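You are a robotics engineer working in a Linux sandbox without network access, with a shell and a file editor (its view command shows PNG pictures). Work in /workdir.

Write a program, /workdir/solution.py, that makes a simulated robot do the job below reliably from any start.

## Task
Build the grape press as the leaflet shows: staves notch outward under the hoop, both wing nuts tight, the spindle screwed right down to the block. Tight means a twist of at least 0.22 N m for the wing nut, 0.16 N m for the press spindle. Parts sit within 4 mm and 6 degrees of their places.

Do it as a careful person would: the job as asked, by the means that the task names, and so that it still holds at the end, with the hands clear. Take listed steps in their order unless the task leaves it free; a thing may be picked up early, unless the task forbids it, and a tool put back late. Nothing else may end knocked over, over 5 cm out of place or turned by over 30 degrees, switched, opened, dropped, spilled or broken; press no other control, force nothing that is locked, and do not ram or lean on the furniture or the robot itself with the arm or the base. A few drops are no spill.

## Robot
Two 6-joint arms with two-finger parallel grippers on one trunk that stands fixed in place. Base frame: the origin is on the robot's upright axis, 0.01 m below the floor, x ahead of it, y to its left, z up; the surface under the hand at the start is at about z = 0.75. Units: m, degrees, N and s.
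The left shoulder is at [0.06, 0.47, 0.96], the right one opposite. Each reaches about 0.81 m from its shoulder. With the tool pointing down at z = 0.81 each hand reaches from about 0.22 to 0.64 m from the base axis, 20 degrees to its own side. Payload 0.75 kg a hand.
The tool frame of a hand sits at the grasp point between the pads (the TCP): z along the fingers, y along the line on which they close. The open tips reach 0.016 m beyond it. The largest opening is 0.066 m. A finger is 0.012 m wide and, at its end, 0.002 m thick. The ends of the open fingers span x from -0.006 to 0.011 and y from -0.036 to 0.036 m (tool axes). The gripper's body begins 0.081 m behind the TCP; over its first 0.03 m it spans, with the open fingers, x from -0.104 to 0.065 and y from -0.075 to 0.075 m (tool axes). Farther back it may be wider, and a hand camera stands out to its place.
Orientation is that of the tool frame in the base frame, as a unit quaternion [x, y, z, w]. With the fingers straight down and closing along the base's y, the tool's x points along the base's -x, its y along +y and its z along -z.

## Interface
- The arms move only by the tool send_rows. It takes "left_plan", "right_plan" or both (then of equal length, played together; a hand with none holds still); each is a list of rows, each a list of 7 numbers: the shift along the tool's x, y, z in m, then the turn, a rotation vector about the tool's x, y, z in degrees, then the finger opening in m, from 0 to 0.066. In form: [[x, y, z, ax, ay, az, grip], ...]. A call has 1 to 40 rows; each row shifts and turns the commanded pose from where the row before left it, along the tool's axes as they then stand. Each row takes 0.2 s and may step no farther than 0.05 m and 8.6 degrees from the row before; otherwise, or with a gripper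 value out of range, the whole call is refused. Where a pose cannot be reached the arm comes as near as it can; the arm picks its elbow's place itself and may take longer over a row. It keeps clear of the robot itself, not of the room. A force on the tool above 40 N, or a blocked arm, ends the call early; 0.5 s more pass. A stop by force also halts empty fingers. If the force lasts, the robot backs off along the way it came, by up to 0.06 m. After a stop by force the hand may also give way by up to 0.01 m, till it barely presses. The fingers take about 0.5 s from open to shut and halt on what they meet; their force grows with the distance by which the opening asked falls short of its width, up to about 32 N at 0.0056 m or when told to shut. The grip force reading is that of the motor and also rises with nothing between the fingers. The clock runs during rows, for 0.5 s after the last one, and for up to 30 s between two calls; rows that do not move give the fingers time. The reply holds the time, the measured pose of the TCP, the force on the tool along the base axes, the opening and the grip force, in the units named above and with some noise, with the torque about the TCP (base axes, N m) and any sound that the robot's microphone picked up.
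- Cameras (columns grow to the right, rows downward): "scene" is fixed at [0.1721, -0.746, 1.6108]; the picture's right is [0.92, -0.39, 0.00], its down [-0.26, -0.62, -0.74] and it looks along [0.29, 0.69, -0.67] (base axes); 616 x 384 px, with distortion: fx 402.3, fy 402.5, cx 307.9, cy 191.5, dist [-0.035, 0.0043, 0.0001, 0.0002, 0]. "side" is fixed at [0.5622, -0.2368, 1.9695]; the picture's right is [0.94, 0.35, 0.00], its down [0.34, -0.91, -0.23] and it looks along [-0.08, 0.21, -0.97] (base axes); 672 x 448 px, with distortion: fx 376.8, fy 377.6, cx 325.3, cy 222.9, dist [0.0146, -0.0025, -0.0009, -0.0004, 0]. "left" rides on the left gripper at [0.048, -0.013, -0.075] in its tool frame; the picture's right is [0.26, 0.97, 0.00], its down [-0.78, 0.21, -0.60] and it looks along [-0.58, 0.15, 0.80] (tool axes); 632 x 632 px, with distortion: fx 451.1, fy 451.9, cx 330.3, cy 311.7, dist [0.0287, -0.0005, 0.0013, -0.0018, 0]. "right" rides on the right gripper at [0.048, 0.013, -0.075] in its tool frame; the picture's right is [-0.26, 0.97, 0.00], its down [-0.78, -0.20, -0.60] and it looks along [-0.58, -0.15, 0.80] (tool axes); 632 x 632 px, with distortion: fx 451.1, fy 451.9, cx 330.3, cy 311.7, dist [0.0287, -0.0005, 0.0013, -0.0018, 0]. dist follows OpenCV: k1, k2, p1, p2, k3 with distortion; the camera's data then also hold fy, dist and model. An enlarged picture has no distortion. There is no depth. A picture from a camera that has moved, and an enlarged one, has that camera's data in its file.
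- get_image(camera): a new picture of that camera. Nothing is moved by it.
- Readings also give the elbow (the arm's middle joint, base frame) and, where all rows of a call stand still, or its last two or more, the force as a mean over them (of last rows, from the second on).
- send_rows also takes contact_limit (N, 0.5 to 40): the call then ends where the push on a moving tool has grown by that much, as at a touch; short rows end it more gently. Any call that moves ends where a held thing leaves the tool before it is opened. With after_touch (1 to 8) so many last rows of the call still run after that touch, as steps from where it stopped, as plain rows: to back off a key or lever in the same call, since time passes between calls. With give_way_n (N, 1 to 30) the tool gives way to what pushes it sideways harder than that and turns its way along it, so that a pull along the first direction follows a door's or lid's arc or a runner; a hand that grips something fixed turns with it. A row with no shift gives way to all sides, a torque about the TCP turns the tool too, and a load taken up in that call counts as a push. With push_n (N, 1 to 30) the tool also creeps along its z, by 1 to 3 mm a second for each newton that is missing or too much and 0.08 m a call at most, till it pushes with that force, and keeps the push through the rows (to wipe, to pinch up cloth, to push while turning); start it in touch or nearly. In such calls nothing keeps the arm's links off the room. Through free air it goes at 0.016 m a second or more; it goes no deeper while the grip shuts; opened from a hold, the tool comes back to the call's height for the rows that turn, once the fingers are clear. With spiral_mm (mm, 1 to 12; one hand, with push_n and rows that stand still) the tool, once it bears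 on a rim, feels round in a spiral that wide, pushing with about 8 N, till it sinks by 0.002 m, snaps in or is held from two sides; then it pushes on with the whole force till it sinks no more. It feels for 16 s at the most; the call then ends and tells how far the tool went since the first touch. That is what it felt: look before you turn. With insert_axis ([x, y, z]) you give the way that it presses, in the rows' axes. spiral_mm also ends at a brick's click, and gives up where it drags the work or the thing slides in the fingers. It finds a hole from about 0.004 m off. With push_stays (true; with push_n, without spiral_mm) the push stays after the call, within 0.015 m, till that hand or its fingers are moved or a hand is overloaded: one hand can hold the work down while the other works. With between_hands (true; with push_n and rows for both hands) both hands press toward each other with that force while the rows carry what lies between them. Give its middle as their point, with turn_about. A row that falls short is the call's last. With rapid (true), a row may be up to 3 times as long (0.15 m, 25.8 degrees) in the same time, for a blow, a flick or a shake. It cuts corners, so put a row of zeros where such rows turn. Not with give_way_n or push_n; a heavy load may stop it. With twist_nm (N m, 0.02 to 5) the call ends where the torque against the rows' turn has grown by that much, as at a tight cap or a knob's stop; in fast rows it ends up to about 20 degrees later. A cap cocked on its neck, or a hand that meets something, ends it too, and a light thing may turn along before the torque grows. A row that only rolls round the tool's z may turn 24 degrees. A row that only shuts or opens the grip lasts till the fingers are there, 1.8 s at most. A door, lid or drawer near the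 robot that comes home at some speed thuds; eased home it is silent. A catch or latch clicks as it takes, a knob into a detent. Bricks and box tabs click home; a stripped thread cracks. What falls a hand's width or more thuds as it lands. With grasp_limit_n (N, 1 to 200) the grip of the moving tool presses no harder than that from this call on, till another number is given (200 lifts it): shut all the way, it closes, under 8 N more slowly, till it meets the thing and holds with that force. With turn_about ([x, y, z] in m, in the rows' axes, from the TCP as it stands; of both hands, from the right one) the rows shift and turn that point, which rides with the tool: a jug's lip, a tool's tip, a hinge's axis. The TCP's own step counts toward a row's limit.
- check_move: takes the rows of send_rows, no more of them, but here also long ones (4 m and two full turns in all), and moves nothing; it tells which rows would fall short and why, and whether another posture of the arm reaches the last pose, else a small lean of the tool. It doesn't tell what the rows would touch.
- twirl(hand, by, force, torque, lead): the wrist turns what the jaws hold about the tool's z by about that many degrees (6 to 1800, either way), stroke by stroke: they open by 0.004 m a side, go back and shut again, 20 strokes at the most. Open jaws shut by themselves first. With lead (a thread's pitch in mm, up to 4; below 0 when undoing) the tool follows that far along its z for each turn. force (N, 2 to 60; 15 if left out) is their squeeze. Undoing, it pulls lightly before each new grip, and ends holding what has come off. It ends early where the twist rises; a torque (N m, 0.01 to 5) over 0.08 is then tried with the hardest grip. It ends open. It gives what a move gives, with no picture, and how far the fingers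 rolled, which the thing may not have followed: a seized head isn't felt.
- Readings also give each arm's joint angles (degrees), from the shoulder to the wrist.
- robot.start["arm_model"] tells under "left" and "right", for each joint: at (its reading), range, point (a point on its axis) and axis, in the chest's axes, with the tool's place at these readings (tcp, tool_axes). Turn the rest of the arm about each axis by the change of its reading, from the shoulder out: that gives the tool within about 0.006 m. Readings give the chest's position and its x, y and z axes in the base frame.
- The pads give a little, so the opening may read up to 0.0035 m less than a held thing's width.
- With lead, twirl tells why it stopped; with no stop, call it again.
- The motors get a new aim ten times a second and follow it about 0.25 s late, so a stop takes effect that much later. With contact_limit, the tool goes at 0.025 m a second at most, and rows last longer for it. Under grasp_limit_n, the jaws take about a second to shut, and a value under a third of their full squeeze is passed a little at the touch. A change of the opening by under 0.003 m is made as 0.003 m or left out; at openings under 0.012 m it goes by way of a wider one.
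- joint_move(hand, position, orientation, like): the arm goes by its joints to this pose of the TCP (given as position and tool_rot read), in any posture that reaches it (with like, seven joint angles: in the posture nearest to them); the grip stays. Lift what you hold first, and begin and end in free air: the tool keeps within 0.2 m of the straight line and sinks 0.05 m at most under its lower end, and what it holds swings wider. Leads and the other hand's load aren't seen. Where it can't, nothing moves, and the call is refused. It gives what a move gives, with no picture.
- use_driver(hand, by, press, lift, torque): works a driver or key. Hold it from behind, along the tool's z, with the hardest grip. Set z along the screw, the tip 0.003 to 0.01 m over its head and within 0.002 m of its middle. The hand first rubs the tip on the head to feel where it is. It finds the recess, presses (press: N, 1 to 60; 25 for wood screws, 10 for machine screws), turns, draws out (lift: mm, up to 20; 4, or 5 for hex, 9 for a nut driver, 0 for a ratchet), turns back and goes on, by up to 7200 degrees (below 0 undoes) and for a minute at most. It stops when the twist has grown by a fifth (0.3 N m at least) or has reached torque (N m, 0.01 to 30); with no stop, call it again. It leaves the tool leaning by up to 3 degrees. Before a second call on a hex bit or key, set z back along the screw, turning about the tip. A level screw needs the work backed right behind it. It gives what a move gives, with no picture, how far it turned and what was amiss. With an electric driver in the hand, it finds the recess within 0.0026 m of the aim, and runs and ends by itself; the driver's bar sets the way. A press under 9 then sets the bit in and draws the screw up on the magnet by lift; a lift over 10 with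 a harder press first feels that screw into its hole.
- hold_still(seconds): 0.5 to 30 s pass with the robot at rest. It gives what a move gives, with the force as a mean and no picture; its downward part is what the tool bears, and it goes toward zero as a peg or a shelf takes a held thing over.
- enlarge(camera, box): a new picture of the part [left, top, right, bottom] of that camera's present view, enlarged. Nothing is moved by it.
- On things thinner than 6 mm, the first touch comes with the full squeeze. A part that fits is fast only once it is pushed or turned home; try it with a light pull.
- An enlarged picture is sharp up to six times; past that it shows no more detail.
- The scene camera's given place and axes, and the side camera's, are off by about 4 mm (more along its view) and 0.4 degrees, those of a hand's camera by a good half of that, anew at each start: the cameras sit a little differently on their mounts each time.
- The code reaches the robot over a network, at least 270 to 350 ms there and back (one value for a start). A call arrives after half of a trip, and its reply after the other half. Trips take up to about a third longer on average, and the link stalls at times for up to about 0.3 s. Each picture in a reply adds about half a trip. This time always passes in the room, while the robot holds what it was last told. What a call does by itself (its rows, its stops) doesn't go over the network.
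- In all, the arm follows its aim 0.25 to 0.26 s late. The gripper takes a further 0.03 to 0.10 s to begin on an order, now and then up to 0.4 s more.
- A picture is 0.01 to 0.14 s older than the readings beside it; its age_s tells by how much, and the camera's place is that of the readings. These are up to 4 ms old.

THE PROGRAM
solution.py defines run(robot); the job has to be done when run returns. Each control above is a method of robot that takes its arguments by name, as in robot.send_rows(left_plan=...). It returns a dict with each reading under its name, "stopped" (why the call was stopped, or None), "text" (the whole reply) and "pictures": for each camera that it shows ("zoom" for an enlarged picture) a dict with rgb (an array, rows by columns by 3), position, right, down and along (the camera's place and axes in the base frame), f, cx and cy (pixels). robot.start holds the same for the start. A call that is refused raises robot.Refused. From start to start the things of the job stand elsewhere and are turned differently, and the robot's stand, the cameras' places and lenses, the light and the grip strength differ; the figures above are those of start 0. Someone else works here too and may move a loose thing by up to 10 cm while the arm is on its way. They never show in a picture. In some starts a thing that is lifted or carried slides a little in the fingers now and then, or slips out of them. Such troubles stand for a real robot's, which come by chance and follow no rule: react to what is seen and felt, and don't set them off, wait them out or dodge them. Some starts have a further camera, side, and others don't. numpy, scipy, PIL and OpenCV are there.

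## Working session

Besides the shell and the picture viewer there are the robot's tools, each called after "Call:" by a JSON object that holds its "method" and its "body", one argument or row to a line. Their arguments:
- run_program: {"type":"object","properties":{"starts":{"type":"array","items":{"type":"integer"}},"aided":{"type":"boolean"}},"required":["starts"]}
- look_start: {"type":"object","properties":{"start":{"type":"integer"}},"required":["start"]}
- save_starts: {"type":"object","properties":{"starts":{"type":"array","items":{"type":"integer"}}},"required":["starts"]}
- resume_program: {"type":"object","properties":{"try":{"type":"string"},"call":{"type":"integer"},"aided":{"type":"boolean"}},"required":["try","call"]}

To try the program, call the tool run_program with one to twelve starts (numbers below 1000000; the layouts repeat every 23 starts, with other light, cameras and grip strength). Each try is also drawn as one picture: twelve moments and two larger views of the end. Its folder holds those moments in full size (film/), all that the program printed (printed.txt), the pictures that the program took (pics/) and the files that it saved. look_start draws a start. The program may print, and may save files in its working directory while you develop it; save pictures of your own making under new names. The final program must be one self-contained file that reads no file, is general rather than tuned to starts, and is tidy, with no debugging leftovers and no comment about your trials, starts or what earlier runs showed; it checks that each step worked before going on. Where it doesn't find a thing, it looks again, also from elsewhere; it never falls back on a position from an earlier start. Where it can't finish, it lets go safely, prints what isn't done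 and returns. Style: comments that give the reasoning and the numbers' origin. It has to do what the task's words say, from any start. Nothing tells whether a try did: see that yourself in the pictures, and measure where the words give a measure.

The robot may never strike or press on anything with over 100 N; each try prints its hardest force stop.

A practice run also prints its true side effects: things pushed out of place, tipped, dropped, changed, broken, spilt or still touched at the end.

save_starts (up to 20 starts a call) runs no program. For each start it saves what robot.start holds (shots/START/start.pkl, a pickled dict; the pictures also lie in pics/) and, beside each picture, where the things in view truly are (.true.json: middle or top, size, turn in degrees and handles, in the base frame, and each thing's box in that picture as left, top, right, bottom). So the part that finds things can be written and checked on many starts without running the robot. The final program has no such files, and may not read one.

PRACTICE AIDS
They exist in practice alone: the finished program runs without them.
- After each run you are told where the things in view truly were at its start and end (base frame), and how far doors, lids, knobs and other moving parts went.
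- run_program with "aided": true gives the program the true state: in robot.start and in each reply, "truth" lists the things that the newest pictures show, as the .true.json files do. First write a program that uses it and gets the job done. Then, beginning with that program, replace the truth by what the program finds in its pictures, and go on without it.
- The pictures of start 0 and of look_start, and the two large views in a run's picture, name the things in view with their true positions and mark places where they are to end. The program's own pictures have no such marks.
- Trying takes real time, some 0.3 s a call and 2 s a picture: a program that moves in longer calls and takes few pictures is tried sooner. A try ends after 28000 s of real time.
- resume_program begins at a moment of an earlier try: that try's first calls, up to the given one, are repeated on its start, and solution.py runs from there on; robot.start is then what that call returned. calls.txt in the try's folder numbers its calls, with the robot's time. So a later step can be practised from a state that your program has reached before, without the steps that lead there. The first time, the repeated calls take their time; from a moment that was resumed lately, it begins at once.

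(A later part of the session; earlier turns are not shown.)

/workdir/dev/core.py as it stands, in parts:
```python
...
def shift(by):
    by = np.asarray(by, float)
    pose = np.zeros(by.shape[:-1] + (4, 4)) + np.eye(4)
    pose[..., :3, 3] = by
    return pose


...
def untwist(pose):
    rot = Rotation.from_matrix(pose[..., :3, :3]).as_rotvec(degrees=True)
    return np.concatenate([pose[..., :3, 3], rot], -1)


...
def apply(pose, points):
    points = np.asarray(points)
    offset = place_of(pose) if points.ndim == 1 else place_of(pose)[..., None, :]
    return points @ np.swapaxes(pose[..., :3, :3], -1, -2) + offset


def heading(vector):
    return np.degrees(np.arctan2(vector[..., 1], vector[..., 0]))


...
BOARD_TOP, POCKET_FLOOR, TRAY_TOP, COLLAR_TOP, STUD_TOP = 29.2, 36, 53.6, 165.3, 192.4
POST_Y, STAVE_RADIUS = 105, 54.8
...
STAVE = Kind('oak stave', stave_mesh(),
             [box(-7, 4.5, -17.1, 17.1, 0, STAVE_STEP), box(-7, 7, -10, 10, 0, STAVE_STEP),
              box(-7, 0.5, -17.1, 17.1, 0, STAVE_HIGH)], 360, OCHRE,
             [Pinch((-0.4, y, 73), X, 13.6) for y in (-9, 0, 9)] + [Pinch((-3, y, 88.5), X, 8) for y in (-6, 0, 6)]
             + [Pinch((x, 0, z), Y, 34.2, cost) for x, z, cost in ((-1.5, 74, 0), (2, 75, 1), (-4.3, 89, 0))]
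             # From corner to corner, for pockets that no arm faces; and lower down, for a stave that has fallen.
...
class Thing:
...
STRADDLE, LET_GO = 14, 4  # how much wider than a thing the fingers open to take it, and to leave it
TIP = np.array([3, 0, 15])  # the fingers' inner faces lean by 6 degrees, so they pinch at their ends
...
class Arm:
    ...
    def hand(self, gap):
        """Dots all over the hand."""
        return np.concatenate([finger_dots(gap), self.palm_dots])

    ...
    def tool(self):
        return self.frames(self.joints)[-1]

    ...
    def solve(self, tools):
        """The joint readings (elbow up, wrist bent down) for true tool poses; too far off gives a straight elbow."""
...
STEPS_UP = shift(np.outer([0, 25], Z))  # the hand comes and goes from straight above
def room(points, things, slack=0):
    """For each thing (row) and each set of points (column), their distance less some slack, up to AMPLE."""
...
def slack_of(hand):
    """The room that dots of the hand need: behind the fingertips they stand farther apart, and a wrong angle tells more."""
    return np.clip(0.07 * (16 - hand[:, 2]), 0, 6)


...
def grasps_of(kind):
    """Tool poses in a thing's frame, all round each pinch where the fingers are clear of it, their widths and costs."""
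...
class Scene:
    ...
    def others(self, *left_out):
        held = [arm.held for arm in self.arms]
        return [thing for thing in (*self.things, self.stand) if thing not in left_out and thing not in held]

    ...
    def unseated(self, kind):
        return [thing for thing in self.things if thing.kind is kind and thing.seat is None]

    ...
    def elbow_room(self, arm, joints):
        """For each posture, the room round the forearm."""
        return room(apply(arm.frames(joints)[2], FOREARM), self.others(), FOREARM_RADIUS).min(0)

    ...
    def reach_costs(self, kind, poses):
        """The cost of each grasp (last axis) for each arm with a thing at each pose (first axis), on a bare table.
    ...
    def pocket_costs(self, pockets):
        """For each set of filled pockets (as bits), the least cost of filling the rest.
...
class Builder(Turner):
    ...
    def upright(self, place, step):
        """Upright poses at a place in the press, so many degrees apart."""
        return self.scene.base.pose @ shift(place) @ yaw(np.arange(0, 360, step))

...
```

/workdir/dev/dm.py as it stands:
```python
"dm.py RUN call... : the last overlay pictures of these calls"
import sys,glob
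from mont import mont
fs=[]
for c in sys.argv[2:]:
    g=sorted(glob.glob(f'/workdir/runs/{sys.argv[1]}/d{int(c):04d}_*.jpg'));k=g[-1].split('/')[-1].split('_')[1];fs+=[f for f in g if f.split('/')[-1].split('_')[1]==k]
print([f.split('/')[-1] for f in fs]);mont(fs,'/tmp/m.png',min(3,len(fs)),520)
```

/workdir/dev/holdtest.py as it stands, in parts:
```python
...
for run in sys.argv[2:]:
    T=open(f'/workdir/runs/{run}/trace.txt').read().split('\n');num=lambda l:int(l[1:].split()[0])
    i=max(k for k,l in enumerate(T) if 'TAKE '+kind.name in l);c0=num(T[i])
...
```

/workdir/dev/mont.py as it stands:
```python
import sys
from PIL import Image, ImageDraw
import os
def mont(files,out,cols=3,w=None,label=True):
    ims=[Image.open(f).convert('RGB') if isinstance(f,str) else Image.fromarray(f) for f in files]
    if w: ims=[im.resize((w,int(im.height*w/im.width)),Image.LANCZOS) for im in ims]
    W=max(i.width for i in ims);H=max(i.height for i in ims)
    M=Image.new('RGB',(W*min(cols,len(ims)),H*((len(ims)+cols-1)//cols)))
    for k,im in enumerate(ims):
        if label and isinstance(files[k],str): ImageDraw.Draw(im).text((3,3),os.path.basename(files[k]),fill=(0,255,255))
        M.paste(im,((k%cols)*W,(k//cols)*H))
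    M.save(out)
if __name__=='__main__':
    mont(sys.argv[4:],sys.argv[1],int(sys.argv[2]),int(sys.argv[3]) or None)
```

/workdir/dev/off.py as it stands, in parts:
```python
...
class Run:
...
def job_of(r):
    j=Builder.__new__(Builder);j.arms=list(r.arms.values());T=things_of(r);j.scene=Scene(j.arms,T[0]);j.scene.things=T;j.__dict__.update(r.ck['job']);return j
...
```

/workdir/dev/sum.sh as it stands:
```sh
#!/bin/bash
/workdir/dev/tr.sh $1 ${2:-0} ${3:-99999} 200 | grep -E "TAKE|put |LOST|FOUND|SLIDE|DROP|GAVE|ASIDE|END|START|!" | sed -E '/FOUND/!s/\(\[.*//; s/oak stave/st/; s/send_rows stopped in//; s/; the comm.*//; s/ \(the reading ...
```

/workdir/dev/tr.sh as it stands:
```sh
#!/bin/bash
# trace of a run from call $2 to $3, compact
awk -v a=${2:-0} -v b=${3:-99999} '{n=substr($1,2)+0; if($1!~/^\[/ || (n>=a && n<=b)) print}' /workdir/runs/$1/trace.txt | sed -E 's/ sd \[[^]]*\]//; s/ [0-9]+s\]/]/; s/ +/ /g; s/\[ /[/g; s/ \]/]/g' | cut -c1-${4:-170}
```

```bash
cd /workdir; ls runs/050_start34/ck*| tr '\n' ' '; grep -B3 "passed its limit" runs/04[45]_*/trace.txt runs/050_start{38,41,42}/trace.txt | grep -v "^--" | cut -c5-120 | sed 's/trace.txt//' | awk '/passed its/{print p; print $1,$2,$7,$8,$9; next} {p=$0}' | head -40; cat > dev/t1.py <<'E'
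from off import *
run='050_start34'
ck=sorted(int(f.split('_')[-1][:-4]) for f in glob.glob(f'/workdir/runs/{run}/ck_*.pkl'))[1]
r=Run(run,ck);j=job_of(r);s=j.scene
print(s.base.pose,[a.faults[:12] for a in s.arms])
pockets = j.upright(POCKET_FLOOR * Z, 45) @ shift(STAVE_RADIUS * X)
rest=s.pocket_costs(pockets);print(rest[0],[rest[1<<k] for k in range(8)])
G,W,D=grasps_of(STAVE)
c=s.reach_costs(STAVE,pockets)
print(np.isfinite(c).sum(2).T)
fixed=[t for t in s.things if t.kind is not STAVE]
for a,g in np.argwhere(np.isfinite(c[0])):
    arm=s.arms[a];hand=arm.hand(W[g]+LET_GO);tool=pockets[0]@G[g]
    gaps=room(apply(STEPS_UP@tool,hand),fixed,slack_of(hand)).min(1)
    print(arm.name,apply(G[g],TIP),W[g],round(c[0,a,g],1),arm.solve(tool),[(o.kind.name,round(x,1)) for o,x in zip(fixed,gaps) if x<3])
E
dev/py t1.py
```

```text
runs/050_start34/ck_159.pkl runs/050_start34/ck_390.pkl runs/050_start34/ck_428.pkl runs/050_start34/ck_465.pkl runs/050_start34/ck_525.pkl runs/050_start34/ck_559.pkl runs/050_start34/ck_594.pkl runs/050_start34/ck_625.pkl runs/050_start34/ck_650.pkl runs/050_start34/ck_726.pkl runs/050_start34/ck_784.pkl runs/050_start34/ck_85.pkl /044_start28/-[649 1098s] SLIDE 6 4.146839367331928 3.5933029695914644
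/044_start28/:[650 1100s] row 5 (left
/044_start28/-[649 1098s] SLIDE 6 4.146839367331928 3.5933029695914644
/044_start28/:[651 1102s] row 6 (left
/044_start28/-[652 1102s] PUT press beam [  0.   -0.  165.3   0.  180. ] gap 31.6
/044_start28/:[653 1105s] row 8 (left
/044_start28/-[652 1102s] PUT press beam [  0.   -0.  165.3   0.  180. ] gap 31.6
/044_start28/:[654 1106s] row 3 (left
/044_start28/-[1014 1994s]    lower [ 0.7  0.3  1.2 -0.1 -0.1 -0.2]
/044_start28/:[1016 2003s] row 34 (left
/045_start36/-[1174 2563s]    grip 0 gap 49.8
/045_start36/:[1175 2566s] row 10 (right
/045_start99/-[187 401s]    settle 0.9 4 [ 0.2  0.2  0.8  0.2  0.1 -0.1] q [42.4 65.8 29.1 10.1 26.1 -6.1]
/045_start99/:[188 403s] row 6 (left
/050_start38/-[235 492s]     check_hold sup 0.74 n 258 [-0.6  0.3  0.7 -2.1 -0.8 -1. ] sd [0.  0.  0.1 0.3 
/050_start38/:[236 495s] row 2 (left
/050_start41/-[1346 3016s]    grip 0 gap 50.8
/050_start41/:[1347 3019s] row 11 (right
/050_start42/-[198 454s]    settle 0.9 4 [-0.1  0.5  0.8  0.1 -0.   0.2] q [ 33.   53.2  37.6   8.9  67.  -
/050_start42/:[203 461s] row 2 (right
/050_start42/-[198 454s]    settle 0.9 4 [-0.1  0.5  0.8  0.1 -0.   0.2] q [ 33.   53.2  37.6   8.9  67.  -
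/050_start42/:[204 462s] row 2 (right
[[  1.    -0.06   0.   571.39]
 [  0.06   1.     0.   -24.94]
 [  0.     0.     1.   739.93]
 [  0.     0.     0.     1.  ]] [array([17.23,  9.55, -0.1 , -0.24, -0.06,  0.91, -0.41,  0.09,  0.04,  3.52,  3.85,  3.84]), array([11.81,  4.86,  0.16, -0.05, -0.09,  0.61,  0.27,  0.17, -0.09, -1.33,  0.24, -1.  ])]
65.68400717783567 [np.float64(57.44310794650744), np.float64(54.678223934881565), np.float64(68.49326292029019), np.float64(1046.9885174740411), np.float64(78.64556753452275), np.float64(64.36987490430823), np.float64(60.55131334409592), np.float64(43.82923287871682)]
[[ 23  35 286 135 265 105  26  50]
 [102 120 169  54 430 181 357 153]]
left [ 4.28 -1.92 67.24] 36.0 16.0 [ 51.45  67.11  34.79 -55.05  34.2   61.29] [('press base', np.float64(-6.9))]
left [ 4.43 -1.97 67.5 ] 36.0 12.4 [ 51.72  66.19  38.17 -61.72  32.07  67.97] [('press base', np.float64(-7.1))]
left [ 4.57 -2.02 67.77] 36.0 10.1 [ 51.97  65.62  40.89 -68.69  30.63  74.88] [('press base', np.float64(-7.1))]
left [ 4.7  -2.07 68.04] 36.0 8.5 [ 52.2   65.33  43.1  -75.81  29.8   81.88] [('press base', np.float64(-7.0))]
left [ 4.81 -2.11 68.32] 36.0 7.3 [ 52.42  65.26  44.89 -82.89  29.54  88.8 ] [('press base', np.float64(-6.8))]
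left [ 4.92 -2.14 68.61] 36.0 6.5 [ 52.61  65.4   46.33 -89.72  29.78  95.43] [('press base', np.float64(-7.1))]
left [ 5.01 -2.17 68.9 ] 36.0 5.9 [ 52.79  65.71  47.44 -96.15  30.46 101.61] [('press base', np.float64(-7.1)), ('pressing plate', np.float64(0.4))]
left [ 5.09 -2.2  69.19] 36.0 5.6 [  52.95   66.19   48.26 -102.07   31.52  107.25] [('press base', np.float64(-7.1)), ('pressing plate', np.float64(-3.7))]
left [ 5.16 -2.22 69.48] 36.0 5.6 [  53.08   66.82   48.79 -107.44   32.87  112.3 ] [('press base', np.float64(-7.5)), ('pressing plate', np.float64(-7.8))]
left [ 5.22 -2.24 69.78] 36.0 6.1 [  53.19   67.59   49.05 -112.25   34.44  116.74] [('press base', np.float64(-7.1)), ('pressing plate', np.float64(-11.8))]
left [ 5.26 -2.26 70.09] 36.0 7.2 [  53.28   68.5    49.03 -116.54   36.18  120.61] [('press base', np.float64(-7.7)), ('pressing plate', np.float64(-10.1))]
left [ 5.26 -2.26 70.09] 36.0 16.4 [  53.33   69.17   48.88 -117.06   36.42  -58.68] [('press base', np.float64(-23.6)), ('pressing plate', np.float64(-9.1))]
left [ 5.22 -2.24 69.78] 36.0 14.5 [  53.25   68.17   49.07 -112.92   34.69  -62.37] [('press base', np.float64(-21.0)), ('pressing plate', np.float64(-8.5))]
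left [ 5.16 -2.22 69.48] 36.0 13.3 [  53.16   67.31   48.99 -108.28   33.1   -66.61] [('press base', np.float64(-18.8)), ('pressing plate', np.float64(-6.3))]
left [ 5.09 -2.2  69.19] 36.0 12.8 [  53.04   66.59   48.64 -103.09   31.72  -71.44] [('press base', np.float64(-13.4)), ('pressing plate', np.float64(-4.0))]
left [ 5.01 -2.17 68.9 ] 36.0 12.7 [ 52.9   66.01  48.02 -97.36  30.61 -76.86] [('press base', np.float64(-8.6)), ('pressing plate', np.float64(-3.2))]
left [ 4.92 -2.14 68.61] 36.0 12.9 [ 52.73  65.59  47.1  -91.12  29.84 -82.83] [('press base', np.float64(-8.3)), ('pressing plate', np.float64(-1.0))]
left [ 4.81 -2.11 68.32] 36.0 13.3 [ 52.55  65.33  45.88 -84.46  29.48 -89.27] [('press base', np.float64(-7.1)), ('pressing plate', np.float64(1.6))]
left [ 4.7  -2.07 68.04] 36.0 13.9 [ 52.35  65.26  44.33 -77.51  29.59 -96.02] [('press base', np.float64(-7.7))]
left [ 4.57 -2.02 67.77] 36.0 15.0 [  52.12   65.4    42.4   -70.47   30.24 -102.92] [('press base', np.float64(-7.1))]
left [ 4.43 -1.97 67.5 ] 36.0 16.5 [  51.88   65.78   40.03  -63.53   31.47 -109.76] [('press base', np.float64(-7.1))]
left [ 4.28 -1.92 67.24] 36.0 19.0 [  51.63   66.45   37.11  -56.86   33.32 -116.38] [('press base', np.float64(-7.0))]
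left [ 4.12 -1.87 66.98] 36.0 23.1 [  51.36   67.53   33.45  -50.57   35.86 -122.69] [('press base', np.float64(-8.1))]
right [-1.5  0.  74. ] 34.2 16.3 [ 46.2   63.23  33.88 -35.89  53.03  59.27] []
right [-1.5  0.  74. ] 34.2 6.1 [ 47.48  59.56  45.26 -50.08  45.2   73.46] []
right [-1.5  0.  74. ] 34.2 2.7 [ 48.62  58.44  52.15 -66.24  41.91  89.22] []
right [-1.5  0.  74. ] 34.2 1.8 [ 49.56  58.89  56.41 -82.25  42.35 104.57] []
right [-1.5  0.  74. ] 34.2 1.9 [ 50.28  60.57  58.6  -96.03  45.61 117.4 ] [('pressing plate', np.float64(1.4))]
right [-1.5  0.  74. ] 34.2 2.4 [  50.73   63.28   58.92 -106.95   50.57  126.97] [('press base', np.float64(0.4)), ('pressing plate', np.float64(-9.8))]
right [-1.5  0.  74. ] 34.2 10.5 [  50.8    63.98   58.75 -107.31   50.78  -52.4 ] [('press base', np.float64(-21.2))]
right [-1.5  0.  74. ] 34.2 9.2 [ 50.4   61.07  58.83 -96.65  45.81 -61.63] [('press base', np.float64(-8.6))]
right [-1.5  0.  74. ] 34.2 8.3 [ 49.74  59.16  57.04 -83.16  42.41 -74.09] [('press base', np.float64(-2.3))]
right [-1.5  0.  74. ] 34.2 8.2 [ 48.84  58.42  53.25 -67.36  41.7  -89.17] []
right [-1.5  0.  74. ] 34.2 10.1 [  47.74   59.16   47.01  -51.22   44.57 -104.83] []
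right [-1.5 -0.  74. ] 34.2 17.4 [  46.49   62.11   36.93  -36.92   51.67 -118.96] []
right [ 2.  0. 75.] 34.2 19.5 [ 45.97  64.49  31.2  -35.15  54.04  57.98] []
right [ 2.  0. 75.] 34.2 7.3 [ 47.24  60.3   43.58 -49.29  45.61  72.24] []
right [ 2.  0. 75.] 34.2 3.3 [ 48.37  59.01  50.8  -65.43  41.99  88.01] []
right [ 2.  0. 75.] 34.2 2.1 [ 49.3   59.36  55.23 -81.56  42.2  103.49] []
right [ 2.  0. 75.] 34.2 2.1 [ 50.01  60.98  57.52 -95.54  45.29 116.51] [('pressing plate', np.float64(2.1))]
right [ 2.  0. 75.] 34.2 2.6 [  50.46   63.65   57.88 -106.64   50.14  126.25] [('press base', np.float64(1.4)), ('pressing plate', np.float64(-10.8))]
right [ 2.  0. 75.] 34.2 10.7 [  50.53   64.35   57.72 -107.01   50.36  -53.12] [('press base', np.float64(-21.1))]
right [ 2.  0. 75.] 34.2 9.4 [ 50.13  61.47  57.76 -96.17  45.48 -62.51] [('press base', np.float64(-11.6))]
right [ 2.  0. 75.] 34.2 8.5 [ 49.47  59.61  55.89 -82.49  42.25 -75.15] [('press base', np.float64(-1.9))]
right [ 2.  0. 75.] 34.2 8.7 [ 48.58  58.96  51.95 -66.57  41.76 -90.35] []
right [ 2.  0. 75.] 34.2 11.2 [  47.5    59.85   45.42  -50.44   44.93 -106.03] []
right [ 2. -0. 75.] 34.2 19.9 [  46.25   63.18   34.61  -36.22   52.52 -120.16] []
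right [-4.3  0.  89. ] 34.2 15.5 [ 46.39  61.43  34.58 -35.48  54.02  58.63] []
right [-4.3  0.  89. ] 34.2 5.6 [ 47.68  57.69  46.03 -49.31  46.04  72.43] []
right [-4.3  0.  89. ] 34.2 2.4 [ 48.82  56.46  53.09 -65.2   42.49  87.91] []
right [-4.3  0.  89. ] 34.2 1.5 [ 49.77  56.79  57.58 -81.17  42.65 103.22] []
right [-4.3  0.  89. ] 34.2 1.7 [ 50.49  58.33  60.04 -95.13  45.69 116.25] []
right [-4.3  0.  89. ] 34.2 2.3 [  50.95   60.89   60.67 -106.3    50.55  126.12] []
right [-4.3  0.  89. ] 34.2 10.4 [  51.01   61.56   60.58 -106.7    50.77  -53.2 ] [('press base', np.float64(-17.0))]
right [-4.3  0.  89. ] 34.2 9.1 [ 50.61  58.8   60.32 -95.78  45.89 -62.73] [('press base', np.float64(-5.4))]
right [-4.3  0.  89. ] 34.2 8.0 [ 49.94  57.02  58.26 -82.1   42.7  -75.41] []
right [-4.3  0.  89. ] 34.2 7.8 [ 49.04  56.41  54.24 -66.32  42.25 -90.48] []
right [-4.3  0.  89. ] 34.2 9.7 [  47.94   57.26   47.81  -50.42   45.39 -105.88] []
right [-4.3 -0.  89. ] 34.2 16.7 [  46.67   60.3    37.63  -36.47   52.67 -119.65] []
right [ 2.73  1.39 65.45] 36.0 15.1 [ 41.18  61.82  34.85 -14.23  48.22  27.11] [('press base', np.float64(-0.5))]
right [ 2.95  1.46 65.64] 36.0 9.3 [ 41.41  59.37  40.78 -17.01  42.74  29.97] [('press base', np.float64(-2.7))]
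right [ 3.17  1.54 65.84] 36.0 5.6 [ 41.64  57.53  45.56 -20.35  37.9   33.33] [('press base', np.float64(-4.0))]
right [ 3.38  1.61 66.05] 36.0 3.3 [ 41.87  56.1   49.6  -24.43  33.53  37.41] [('press base', np.float64(-4.0))]
right [ 3.58  1.68 66.27] 36.0 2.1 [ 42.09  54.99  53.09 -29.47  29.59  42.44] [('press base', np.float64(-5.9))]
right [ 3.77  1.75 66.5 ] 36.0 1.6 [ 42.31  54.13  56.17 -35.76  26.08  48.72] [('press base', np.float64(-6.7))]
right [ 3.95  1.81 66.74] 36.0 1.6 [ 42.52  53.48  58.89 -43.62  23.09  56.56] [('press base', np.float64(-5.8))]
right [ 4.12  1.87 66.98] 36.0 1.9 [ 42.72  53.03  61.3  -53.29  20.72  66.2 ] [('press base', np.float64(-6.3))]
right [ 4.28  1.92 67.24] 36.0 2.4 [ 42.91  52.75  63.43 -64.71  19.13  77.59] [('press base', np.float64(-6.9))]
right [ 4.43  1.97 67.5 ] 36.0 2.6 [ 43.1   52.63  65.31 -77.3   18.43  90.13] [('press base', np.float64(-7.1))]
right [ 4.57  2.02 67.77] 36.0 2.7 [ 43.28  52.67  66.96 -89.93  18.68 102.71] [('press base', np.float64(-7.1))]
right [ 4.7   2.07 68.04] 36.0 2.6 [  43.44   52.85   68.38 -101.46   19.77  114.2 ] [('press base', np.float64(-7.0))]
right [ 4.81  2.11 68.32] 36.0 2.4 [  43.59   53.16   69.59 -111.27   21.53  123.94] [('press base', np.float64(-6.8))]
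right [ 4.92  2.14 68.61] 36.0 2.2 [  43.73   53.6    70.59 -119.26   23.79  131.85] [('press base', np.float64(-7.1))]
right [ 5.01  2.17 68.9 ] 36.0 2.0 [  43.86   54.16   71.39 -125.66   26.37  138.16] [('press base', np.float64(-7.1)), ('pressing plate', np.float64(0.5))]
right [ 5.09  2.2  69.19] 36.0 1.9 [  43.97   54.83   71.99 -130.78   29.16  143.17] [('press base', np.float64(-7.1)), ('pressing plate', np.float64(-3.7))]
right [ 5.16  2.22 69.48] 36.0 1.9 [  44.07   55.61   72.39 -134.91   32.07  147.18] [('press base', np.float64(-7.5)), ('pressing plate', np.float64(-7.7))]
right [ 5.22  2.24 69.78] 36.0 2.2 [  44.15   56.5    72.59 -138.28   35.04  150.4 ] [('press base', np.float64(-7.1)), ('pressing plate', np.float64(-11.7))]
right [ 5.26  2.26 70.09] 36.0 2.5 [  44.21   57.49   72.6  -141.07   38.03  153.02] [('press base', np.float64(-7.7)), ('pressing plate', np.float64(-10.0))]
right [ 5.26  2.26 70.09] 36.0 10.3 [  44.25   58.2    72.5  -141.48   38.53  -26.42] [('press base', np.float64(-23.6)), ('pressing plate', np.float64(-8.9))]
right [ 5.22  2.24 69.78] 36.0 9.9 [  44.19   57.15   72.62 -138.82   35.58  -28.9 ] [('press base', np.float64(-21.0)), ('pressing plate', np.float64(-8.6))]
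right [ 5.16  2.22 69.48] 36.0 9.5 [  44.12   56.19   72.54 -135.61   32.63  -31.95] [('press base', np.float64(-18.8)), ('pressing plate', np.float64(-6.3))]
right [ 5.09  2.2  69.19] 36.0 9.2 [  44.04   55.34   72.27 -131.7    29.74  -35.72] [('press base', np.float64(-13.4)), ('pressing plate', np.float64(-4.0))]
right [ 5.01  2.17 68.9 ] 36.0 9.0 [  43.93   54.59   71.81 -126.87   26.94  -40.43] [('press base', np.float64(-8.6)), ('pressing plate', np.float64(-3.1))]
right [ 4.92  2.14 68.61] 36.0 9.0 [  43.82   53.95   71.14 -120.85   24.32  -46.35] [('press base', np.float64(-8.3)), ('pressing plate', np.float64(-1.0))]
right [ 4.81  2.11 68.32] 36.0 8.9 [  43.69   53.43   70.28 -113.32   21.99  -53.79] [('press base', np.float64(-7.1)), ('pressing plate', np.float64(1.6))]
right [ 4.7   2.07 68.04] 36.0 8.9 [  43.54   53.04   69.21 -104.03   20.1   -63.01] [('press base', np.float64(-7.7))]
right [ 4.57  2.02 67.77] 36.0 8.8 [ 43.39  52.77  67.93 -92.96  18.82 -74.02] [('press base', np.float64(-7.1))]
right [ 4.43  1.97 67.5 ] 36.0 8.5 [ 43.22  52.64  66.43 -80.57  18.34 -86.35] [('press base', np.float64(-7.1))]
right [ 4.28  1.92 67.24] 36.0 8.1 [ 43.04  52.66  64.7  -67.91  18.78 -98.96] [('press base', np.float64(-7.0))]
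right [ 4.12  1.87 66.98] 36.0 7.4 [  42.85   52.83   62.74  -56.14   20.12 -110.7 ] [('press base', np.float64(-8.1))]
right [ 3.95  1.81 66.74] 36.0 6.7 [  42.65   53.16   60.51  -46.     22.27 -120.8 ] [('press base', np.float64(-6.1))]
right [ 3.77  1.75 66.5 ] 36.0 6.2 [  42.45   53.68   58.    -37.69   25.07 -129.08] [('press base', np.float64(-7.3))]
right [ 3.58  1.68 66.27] 36.0 6.2 [  42.23   54.39   55.17  -31.01   28.4  -135.73] [('press base', np.float64(-6.1))]
right [ 3.38  1.61 66.05] 36.0 6.7 [  42.01   55.33   51.96  -25.67   32.16 -141.06] [('press base', np.float64(-3.3))]
right [ 3.17  1.54 65.84] 36.0 8.1 [  41.79   56.55   48.3   -21.36   36.33 -145.35] [('press base', np.float64(-3.5))]
right [ 2.95  1.46 65.64] 36.0 10.6 [  41.56   58.1    44.04  -17.85   40.9  -148.87] [('press base', np.float64(-4.1))]
right [ 2.73  1.39 65.45] 36.0 14.8 [  41.33   60.11   38.94  -14.94   45.97 -151.8 ] [('press base', np.float64(-3.4))]
right [ 2.5   1.31 65.27] 36.0 21.7 [  41.1    62.87   32.42  -12.49   51.79 -154.33] [('press base', np.float64(-1.6))]
right [-1.5  0.  12. ] 34.2 16.6 [ 46.21  68.6   35.13 -39.3   47.88  64.66] [('press base', np.float64(-3.7)), ('pressing plate', np.float64(-6.2))]
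right [-1.5  0.  12. ] 34.2 6.5 [ 47.5   65.97  44.69 -55.02  41.76  80.3 ] [('press base', np.float64(-5.0)), ('pressing plate', np.float64(-7.8))]
right [-1.5  0.  12. ] 34.2 3.5 [ 48.63  65.61  50.26 -71.91  40.15  96.76] [('press base', np.float64(-6.8)), ('pressing plate', np.float64(-7.3))]
right [-1.5  0.  12. ] 34.2 2.9 [ 49.57  66.74  53.24 -87.36  42.04 111.5 ] [('press base', np.float64(-17.6)), ('pressing plate', np.float64(-10.9))]
right [-1.5  0.  12. ] 34.2 5.3 [ 50.29  69.09  54.07 -99.81  46.26 122.86] [('press base', np.float64(-23.5)), ('pressing plate', np.float64(-8.5))]
right [-1.5  0.  12. ] 34.2 10.7 [ 47.75  65.74  46.14 -56.22  41.3  -97.97] [('press base', np.float64(-8.2)), ('pressing plate', np.float64(-9.2))]
right [-1.5 -0.  12. ] 34.2 17.4 [  46.5    67.76   37.68  -40.45   46.78 -113.54] [('press base', np.float64(-5.1)), ('pressing plate', np.float64(-7.6))]
right [-1.5  0.  35. ] 34.2 14.7 [ 46.21  66.26  35.37 -38.12  49.49  62.86] []
right [-1.5  0.  35. ] 34.2 6.0 [ 47.49  63.34  45.41 -53.31  42.84  77.97] []
right [-1.5  0.  35. ] 34.2 3.0 [ 48.63  62.74  51.4  -70.    40.67  94.24] [('press base', np.float64(2.4)), ('pressing plate', np.float64(-0.5))]
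right [-1.5  0.  35. ] 34.2 2.2 [ 49.57  63.64  54.85 -85.71  42.1  109.27] [('press base', np.float64(-5.1)), ('pressing plate', np.float64(-6.6))]
right [-1.5  0.  35. ] 34.2 2.3 [ 50.28  65.74  56.19 -98.65  46.03 121.18] [('press base', np.float64(-9.0)), ('pressing plate', np.float64(-6.4))]
right [-1.5  0.  35. ] 34.2 5.2 [  50.74   68.88   55.57 -108.66   51.31  129.7 ] [('press base', np.float64(-21.0)), ('pressing plate', np.float64(-9.2))]
right [-1.5  0.  35. ] 34.2 8.5 [ 48.84  62.82  52.33 -71.08  40.54 -84.2 ] [('press base', np.float64(-10.4)), ('pressing plate', np.float64(1.8))]
right [-1.5  0.  35. ] 34.2 10.2 [  47.75   63.06   46.95  -54.49   42.32 -100.31] [('press base', np.float64(-2.1))]
right [-1.5 -0.  35. ] 34.2 16.3 [  46.49   65.35   38.04  -39.22   48.32 -115.37] []
right [-1.5  0.  58. ] 34.2 15.3 [ 46.2   64.32  34.8  -36.83  51.44  60.82] []
right [-1.5  0.  58. ] 34.2 6.0 [ 47.49  61.01  45.53 -51.44  44.15  75.38] []
right [-1.5  0.  58. ] 34.2 2.8 [ 48.62  60.12  52.02 -67.85  41.34  91.38] []
right [-1.5  0.  58. ] 34.2 1.9 [ 49.57  60.76  55.94 -83.76  42.22 106.62] [('pressing plate', np.float64(1.5))]
right [-1.5  0.  58. ] 34.2 2.0 [ 50.28  62.61  57.79 -97.2   45.78 119.09] [('press base', np.float64(-2.7)), ('pressing plate', np.float64(-5.3))]
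right [-1.5  0.  58. ] 34.2 2.6 [  50.74   65.5    57.73 -107.74   50.9   128.22] [('press base', np.float64(-11.9)), ('pressing plate', np.float64(-10.2))]
right [-1.5  0.  58. ] 34.2 9.3 [ 50.4   63.15  57.93 -97.77  45.98 -60.  ] [('press base', np.float64(-13.8))]
right [-1.5  0.  58. ] 34.2 8.4 [ 49.74  61.06  56.5  -84.63  42.3  -72.09] [('press base', np.float64(-9.1))]
right [-1.5  0.  58. ] 34.2 8.2 [ 48.84  60.14  53.05 -68.96  41.17 -87.03] [('press base', np.float64(0.9))]
right [-1.5  0.  58. ] 34.2 10.0 [  47.74   60.66   47.18  -52.6    43.57 -102.9 ] []
right [-1.5 -0.  58. ] 34.2 16.7 [  46.49   63.31   37.65  -37.88   50.18 -117.42] []
```

```bash
cd /workdir; cat > dev/t1.py <<'E'
from off import *
run='050_start34'
r=Run(run,625);j=job_of(r);s=j.scene
pockets = j.upright(POCKET_FLOOR * Z, 45) @ shift(STAVE_RADIUS * X)
G,W,D=grasps_of(STAVE)
c=s.reach_costs(STAVE,pockets)
th=s.unseated(STAVE)[0];oth=s.others(th)
nom=[Thing(t.kind,t.seat if t.seat is not None else t.pose,t.seat) for t in oth]
for a,g in np.argwhere(np.isfinite(c[0])):
    arm=s.arms[a];hand=arm.hand(W[g]+LET_GO);tool=pockets[0]@G[g]
    gaps=room(apply(STEPS_UP@tool,hand),nom,slack_of(hand)).min(1)
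    if gaps.min()>-1: print(arm.name,apply(G[g],TIP),W[g],round(c[0,a,g],1),arm.solve(tool),gaps.min().round(1),room(apply(STEPS_UP@tool,hand),oth,slack_of(hand)).min().round(1),s.elbow_room(arm,arm.solve(tool[None])))
for t in oth:
    if t.kind is STAVE: print(round(heading((inv(s.base.pose)@t.seat)[:3,0])),untwist(inv(t.seat)@t.pose))
r=Run(run,159);j=job_of(r);s=j.scene;rest=s.pocket_costs(pockets)
b=0
for k in (7,6,5,1,2,3,4,0):
    print([round(rest[b|1<<i],1) if not b>>i&1 else None for i in range(8)],k);b|=1<<k
E
dev/py t1.py | sed 's/np.float64//g'
```

```text
right [-1.5 -0.  74. ] 34.2 17.3 [  46.49   62.06   37.05  -36.99   51.61 -118.88] -0.8 -1.0 [25.]
right [ 2.  0. 75.] 34.2 11.1 [  47.5    59.82   45.5   -50.52   44.89 -105.94] -0.3 -0.5 [25.]
right [-4.3  0.  89. ] 34.2 15.4 [ 46.39  61.38  34.71 -35.55  53.95  58.71] 2.4 0.7 [25.]
right [-4.3  0.  89. ] 34.2 5.6 [ 47.68  57.66  46.11 -49.39  46.    72.52] -0.2 -1.9 [25.]
right [-4.3  0.  89. ] 34.2 7.8 [ 49.04  56.39  54.3  -66.41  42.23 -90.37] 1.7 0.4 [25.]
right [-4.3  0.  89. ] 34.2 9.6 [  47.94   57.24   47.88  -50.5    45.35 -105.8 ] 2.6 0.1 [25.]
right [-4.3 -0.  89. ] 34.2 16.6 [  46.68   60.26   37.74  -36.54   52.61 -119.57] 2.4 0.6 [25.]
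-90 [-0.62 -0.12 -0.21 -0.21  0.43  0.07]
-45 [ 0.26  0.08  1.05  0.3  -1.76  1.13]
45 [ 0.28 -0.53  0.15 -0.37 -0.23 -0.21]
90 [-0.31 -1.24 -0.61 -0.64  0.22 -0.72]
135 [-0.52  0.07 -0.29 -0.28  0.44 -0.34]
-135 [-0.21 -0.87  0.17  0.31  0.26  0.11]
180 [ 0.45 -1.94  1.93 -0.4   0.73  0.28]
[(57.4), (54.7), (68.5), (1047.0), (78.6), (64.4), (60.6), (43.8)] 7
[(32.3), (32.6), (46.6), (47.0), (54.5), (42.3), (35.7), None] 6
[(24.2), (24.4), (38.5), (38.8), (46.4), (34.1), None, None] 5
[(22.4), (22.7), (36.7), (37.0), (43.0), None, None, None] 1
[(6.9), None, (21.2), (25.7), (31.6), None, None, None] 2
[(5.4), None, None, (22.6), (29.2), None, None, None] 3
[(3.2), None, None, None, (27.0), None, None, None] 4
[(0.0), None, None, None, None, None, None, None] 0
```

```bash
cd /workdir; n=$(grep -m1 "TAKE press beam" runs/050_start42/trace.txt | awk -F'[[ ]' '{print $2}'); dev/tr.sh 050_start42 $n 716 200 | cut -c1-150; dev/py dm.py 050_start42 716 730
```

```text
[694] inspected press beam [177.5 -413.5 -0.6 0.3 127.7]
[694] TAKE press beam right 32 swivel 0 [0. 0. 20.5] tilt 53 cost 11.8 final True at [177.5 -413.5 -0.6 0.3 127.7] ([0.76, -0.452, 0.744], -138.0, 0, 
[695] settle 1.5 0 [-0.8 -1.2 -0.3 -0.3 0.6 -0.] q [-6.7 60.6 57.6 63.4 29.4 -80.4]
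[696] check_place sup 0.80 n 323 [-0.5 0. 0.3 0.1 0.3 -0.1]
[699] settle 1.7 3 [0.3 -1.4 -0.8 0.4 -0.1 0.7] q [-7.1 64.6 55.6 68.3 29.5 -85.8]
[700] check_place sup 0.79 n 322 [0.4 0.3 0.2 0.1 -0.1 0.2]
[701] settle 1.0 1 [0.5 -0.8 -0.1 0.2 -0.1 0.7] q [-7. 64.6 55.4 68.1 29.6 -85.6]
[702] grip 0 gap 31.7
[702] SLIDE 4 4.017996563438775 3.649962628592709
[705] check_hold sup 0.42 n 278 [-1.6 0.4 1.7 -0.1 -0.5 0.]
[705] check_hold sup 0.45 n 267 [-1.9 0.4 2.2 2.9 -0.5 2.5]
[705] PUT press beam [0. -0. 165.3 0. 180.] gap 30.7
[707] settle 2.9 1 [-0.3 -0.3 2.8 -0.2 -0.1 0.6] q [27.4 39.2 61.8 53. 54.5 -75.2]
[709] check_hold sup 0.40 n 429 [-0.3 -0.2 0.7 0.2 -0.1 -0.1]
[709] check_hold sup 0.44 n 431 [-0.3 0.4 0.7 4.1 -0.1 4.]
[709] check_hold sup 0.47 n 435 [-0.2 0.2 0.6 6.6 0. 5.]
[710] settle 0.8 1 [-0.4 0. 0.7 -0.7 -0.3 0.3] q [27.6 39.2 61.8 52.2 54.3 -74.6]
[712] settle 0.5 2 [-0.2 -0.4 0.1 0.2 -0.1 0.1] q [27.3 39.7 64. 54.8 52.7 -77.6]
[713] lower [-0.8 0.3 0.6 -0.3 -0.1 -0.3]
[714] settle 1.2 1 [0.6 -0.8 0.6 0.3 -0.1 -0.4] q [27.3 39.3 64. 54.7 52.5 -77.]
[716] check_hold sup 0.42 n 426 [-0. 0.4 -0.2 -0.2 0.8 0.8]
[716] check_hold sup 0.45 n 432 [-0.1 0.4 -0.1 4.3 0.8 4.1]
[716] check_hold sup 0.45 n 433 [0. 0.5 -0.3 6.7 0.9 5.7]
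['d0716_158_check_hold0.jpg', 'd0716_158_check_hold1.jpg', 'd0730_161_check_hold0.jpg', 'd0730_161_check_hold1.jpg']
```

View /tmp/m.png

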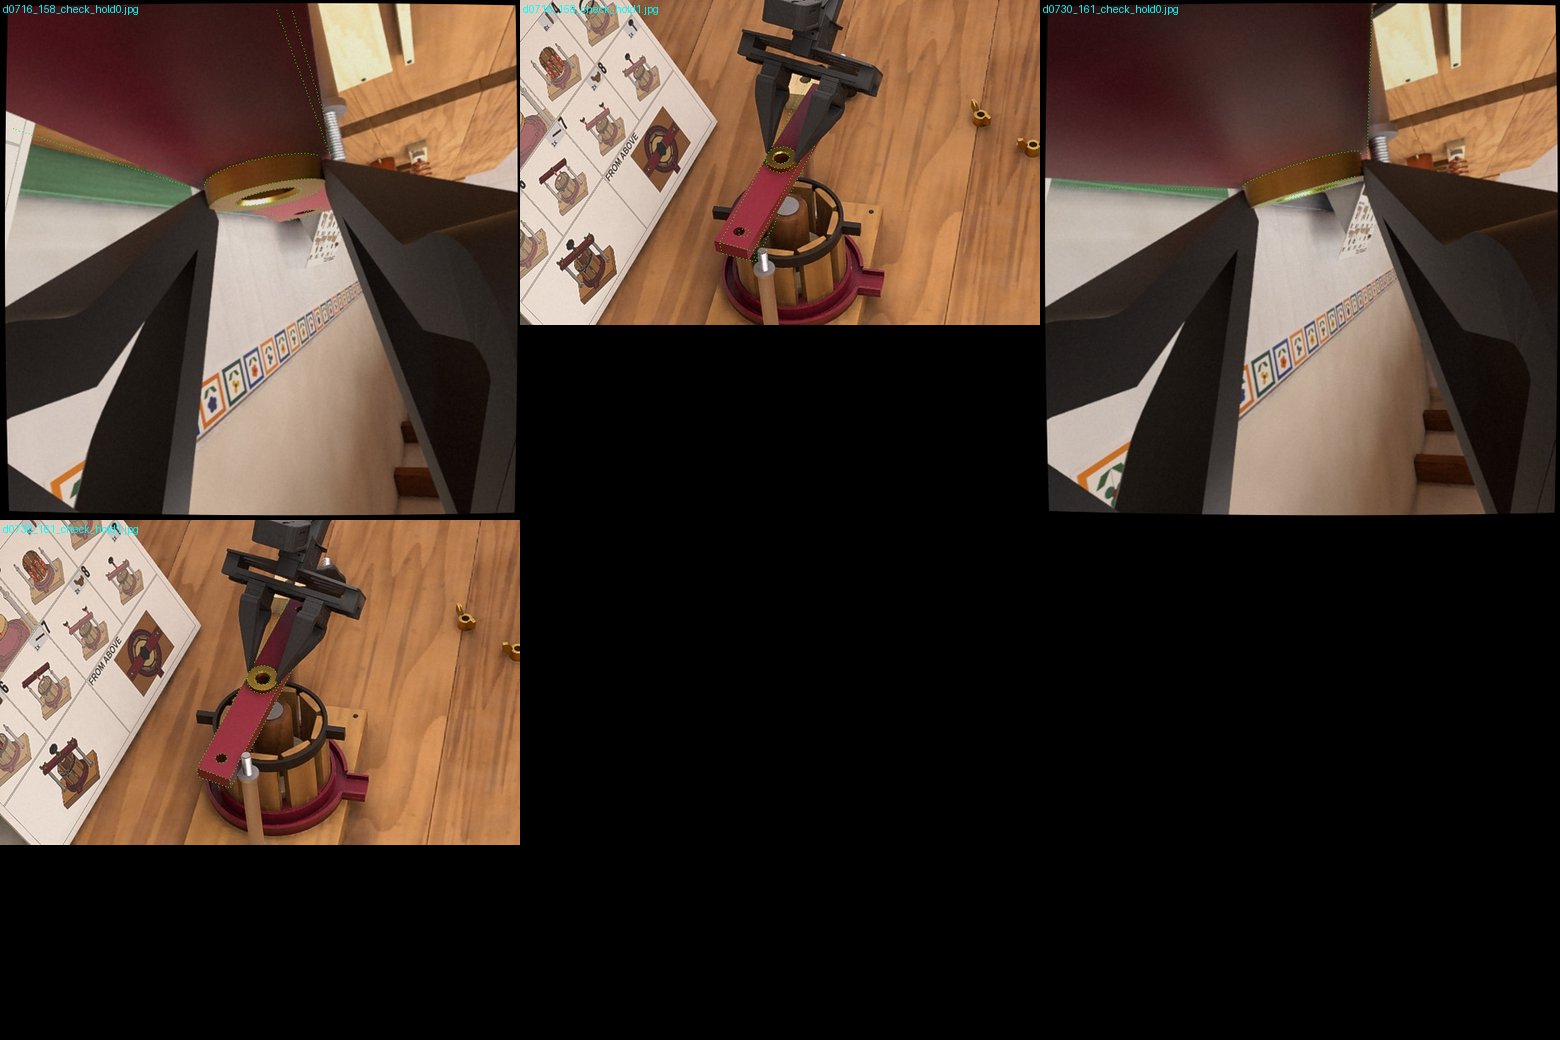

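```bash
cd /workdir; dev/sum.sh 050_start38 | grep -v "^\[[0-9]*\] st "; dev/sum.sh 050_start41 580 900;  dev/sum.sh 050_start43 | grep -E "LOST|False|ASIDE"; dev/sum.sh 050_start44 | grep -E "LOST|False|ASIDE"; dev/sum.sh 050_start42 | grep -E "LOST|False|ASIDE"
```

```text
[106] LOST pressing plate [-40. -198.5 -0.3 0.1 0.8] ['fetch', 'inspect']
[118] FOUND pressing plate [-135.4 -226.8 -0.3 0.1 -2.1] ([0.41, -0.25, 0.75], 18.0, 0, [0.73, 0.78])
[122] pressing plate right 24 swivel 0 [0. 0. 28.] tilt 45 cost 0.7 final True at [-134.6 -227.3 0.3 0. -1.8]  >13
[151] LOST pressing plate [-0.8 2.5 53.7 0.1 -122.] []
[163] FOUND pressing plate [-1. 2.7 54.5 0.4 -13.6] ([0.55, -0.03, 0.81], -98.0, 0, [0.79, 0.83])
[167] pressing plate right 24 swivel 0 [0. 0. 28.] tilt 45 cost 0.7 final True at [-0. 2.5 53.8 0.1 -14.]  >11
[493] LOST st [58.1 -0.9 35.6 2.7 0.2] []
[507] FOUND st [55.4 0. 35. 0.1 0.8] ([0.61, -0.03, 0.82], -1.0, 0, [0.77, 0.87])
[606] put False 44
[606] ASIDE st
[735] iron hoop left 4.1 swivel 0 [59.9 7.9 7.] tilt 38 cost 9.3 final False at [154.6 334.3 1.1 0.6 108.3] 
[772] iron hoop right 7.8 swivel 0 [-73. 0. 7.] tilt 38 cost 0.4 final True at [-216.7 172.4 0.9 0.1 101.9]  >17
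[808] pressing block right 45.6 swivel 0 [0. 0. 68.] tilt 37 cost 0.4 final True at [69. -255.8 0.4 0. 6.5] 
[817] !  row 5 (right hand): the held thing left the tool
[817] LOST pressing block [70.5 -255.2 51.3 0.6 6.1] ['fetch', 'take', 'travel', 'follow', 'send']
[829] FOUND pressing block [70.9 -255.9 -0.6 0.2 -3.1] ([0.62, -0.29, 0.78], 156.0, 0, [0.73, 0.82])
[833] pressing block right 45.6 swivel 0 [0. 0. 68.] tilt 37 cost 0.4 final True at [71. -255.2 0.2 0.1 -8.6]  >18
[869] press beam right 32 swivel 0 [0. 0. 20.5] tilt 45 cost 23.3 final True at [218.8 -409.6 -0.7 0.2 172.6] 
[875] SLIDE 5 4.09 3.63
[879] !  row 11 (right hand): the held thing left the tool
[879] LOST press beam [161.9 -423.5 122.2 2.7 172.1] ['put', 'hover', 'drive', 'travel', 'follow', 'send']
[891] FOUND press beam [160.9 -442.4 17.3 89.4 20.3] ([0.71, -0.48, 0.75], 81.0, 90, [0.73, 0.77])
[909] LOST press beam [160.8 -441.3 18.7 89.3 27.2] ['fetch', 'make_way', 'shove']
[921] FOUND press beam [144.1 -440.3 -0.6 0.3 173.] ([0.68, -0.47, 0.75], 81.0, 0, [0.73, 0.76])
[925] press beam right 32 swivel 0 [0. -0. 20.5] tilt 53 cost 9.3 final True at [145.9 -438.8 -0.4 0.4 173.3] 
[930] SLIDE 2 3.78 3.60 >24
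[967] wing nut right 19.4 swivel 0 [0. 0. 7.] tilt 37 cost 0.9 final True at [51.2 -419.4 0.9 0.1 63.9] 
[1002] START NUT True 26
[1052] !  row 13 (right hand): the held thing left the tool
[1143] wing nut right 19.4 swivel 0 [0. 0. 7.] tilt 0 cost 12.3 final False at [-196.6 -398.1 1.1 0.1 28.7] 
[1170] wing nut left 19.4 swivel 0 [0. 0. 7.] tilt 52 cost 2.4 final True at [-271.4 23.6 -0.1 0.1 46.7] 
[1196] START NUT True 17
[1253] !  row 13 (left hand): the held thing left the tool
[1351] !  row 10 (left hand): the held thing left the tool
[1377] press spindle right 14.0 swivel 0 [0. 0. 42.] tilt 10 cost 11.3 final True at [2. -368.8 5.8 74.6 -175.9]  >16
[1584] END real 3682 cpu 390

[581] iron hoop left 4.1 swivel 0 [-55.8 23.1 7.] tilt 38 cost 9.2 final False at [187.6 227.8 0.8 0.5 53.4] 
[609] iron hoop right 7.8 swivel 0 [73. 0. 7.] tilt 23 cost 0.4 final True at [-220.9 -68.4 1.2 0.1 -4.9] 
[620] !  row 6 (right hand): the held thing left the tool
[620] LOST iron hoop [-220. -66.9 120.6 1.3 -4.7] ['put', 'hover', 'drive', 'travel', 'follow', 'send']
[632] FOUND iron hoop [-207.4 -68.5 -0.2 0.7 -4.6] ([0.33, -0.13, 0.75], -89.0, 0, [0.74, 0.75])
[636] iron hoop right 7.8 swivel 0 [73. 0. 7.] tilt 23 cost 0.9 final True at [-206.7 -69.4 0.9 0.2 -4.3] 
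[644] !  row 5 (right hand): the held thing left the tool
[644] LOST iron hoop [-206.4 -66.7 49.4 0.5 -4.5] ['fetch', 'take', 'travel', 'follow', 'send']
[656] FOUND iron hoop [-200.6 -68.2 -0.3 0.7 -4.1] ([0.34, -0.12, 0.75], -88.0, 0, [0.74, 0.75])
[660] iron hoop right 7.8 swivel 0 [73. -0. 7.] tilt 15 cost 1.4 final True at [-199.8 -68.9 1.1 0.3 -3.7]  >21
[699] pressing block right 45.6 swivel 0 [-0. 0. 68.] tilt 30 cost 0.4 final True at [-29.9 -215.7 -0.1 0.2 -11.5]  >30
[748] press beam right 32 swivel 0 [0. 0. 20.5] tilt 38 cost 7.3 final True at [-18.1 -482.8 -0.9 0.1 13.3]  >14
[782] wing nut right 19.4 swivel 0 [0. 0. 7.] tilt 37 cost 0.8 final True at [-133.4 -241.1 0.4 0.1 105.9] 
[798] !  row 2 (right hand): the held thing left the tool
[798] LOST wing nut [0.1 -105.2 199.6 0.8 -99.6] ['start_nut', 'bring', 'settle', 'travel', 'follow', 'send']
[810] FOUND wing nut [0.2 -105.1 190.3 1.9 80.3] ([0.54, -0.14, 0.94], -94.0, 0, [0.93, 0.95])
[98] LOST pressing plate [-124.7 -175.5 43.3 0.6 -5.3] ['fetch', 'take', 'travel', 'follow', 'send']
[141] st left 34.2 swivel 0 [-4.3 0. 89.] tilt 68 cost 23.8 final False at [125.5 144. 1.3 0.2 -61.4] 
[151] LOST st [128.3 141.4 50.2 0.6 -65.5] ['fetch', 'take', 'travel', 'follow', 'send']
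[165] st left 36.0 swivel 0 [-7.2 -2. 67.8] tilt 63 cost 33.8 final False at [126.3 144.6 0.1 0.1 100.4] 
[217] LOST st [41.6 -41. 35.7 2.6 -44.8] []
[233] st left 8.0 swivel 0 [-3. 0. 88.5] tilt 30 cost 10.3 final False at [44. 277.5 0.5 0.3 -179.2] 
[373] st left 8.0 swivel 0 [-3. -6. 88.5] tilt 30 cost 10.3 final False at [132.3 445.9 -0.1 0.1 107.5] 
[437] st left 34.2 swivel 0 [-1.5 0. 74.] tilt 30 cost 13.9 final False at [-79.4 256. 0.3 0.3 18.4] 
[492] LOST st [52.6 3.1 35. 1.8 2.3] []
[555] LOST st [-0.3 51.4 36.2 1.9 91.1] []
[571] st left 8.0 swivel 0 [-3. 6. 88.5] tilt 30 cost 8.7 final False at [-152. 359.9 -0. 0.1 96.2] 
[633] iron hoop left 4.1 swivel 0 [58.4 15.6 7.] tilt 38 cost 8.8 final False at [163.7 301. 1.3 0.5 90.3] 
[725] ASIDE press spindle
[937] wing nut right 19.4 swivel 0 [0. -0. 7.] tilt 15 cost 15.2 final False at [-14.6 -389.4 1.2 0.1 91.7] 
[1259] LOST press spindle [-249.6 88.7 45.5 17.7 -7.4] ['put', 'hover', 'drive', 'travel', 'follow', 'send']
[305] st left 8.0 swivel 0 [-3. 6. 88.5] tilt 30 cost 8.9 final False at [45. 343.3 0.1 0.3 179.9] 
[370] st left 13.6 swivel 0 [-0.4 -9. 73.] tilt 30 cost 9.0 final False at [45. 276.5 -0.8 0.1 179.3] 
[560] st left 34.2 swivel 0 [-1.5 0. 74.] tilt 30 cost 12.9 final False at [106.1 480.3 0.5 0.4 87.1] 
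[629] iron hoop left 4.1 swivel 0 [59.9 7.9 7.] tilt 38 cost 9.5 final False at [213.2 312.8 1.1 0.3 92.5] 
[774] LOST wing nut [-171.4 -368.3 44.6 0.4 87.9] ['fetch', 'take', 'travel', 'follow', 'send']
[1139] LOST press spindle [36.8 -287.9 4.3 74.9 -31.2] ['fetch', 'inspect']
[359] LOST st [0.3 50.1 36. 2.5 90.3] []
[452] st left 13.6 swivel 0 [-0.4 -9. 73.] tilt 30 cost 13.7 final False at [45.1 277.8 -0.3 0.2 -180.] 
[524] LOST st [-4.1 -54.6 35.8 2.2 -89.3] []
[540] st left 13.6 swivel 0 [-0.4 -9. 73.] tilt 30 cost 15.0 final False at [-205.5 446.9 -0.3 0.1 -37.6] 
[604] iron hoop left 4.1 swivel 0 [55.8 23.1 7.] tilt 30 cost 8.6 final False at [137.4 290.5 1.2 0.3 88.8] 
[731] LOST press beam [3. 1.2 202. 0.7 179.7] ['put', 'bring', 'settle', 'travel', 'follow', 'send']
```

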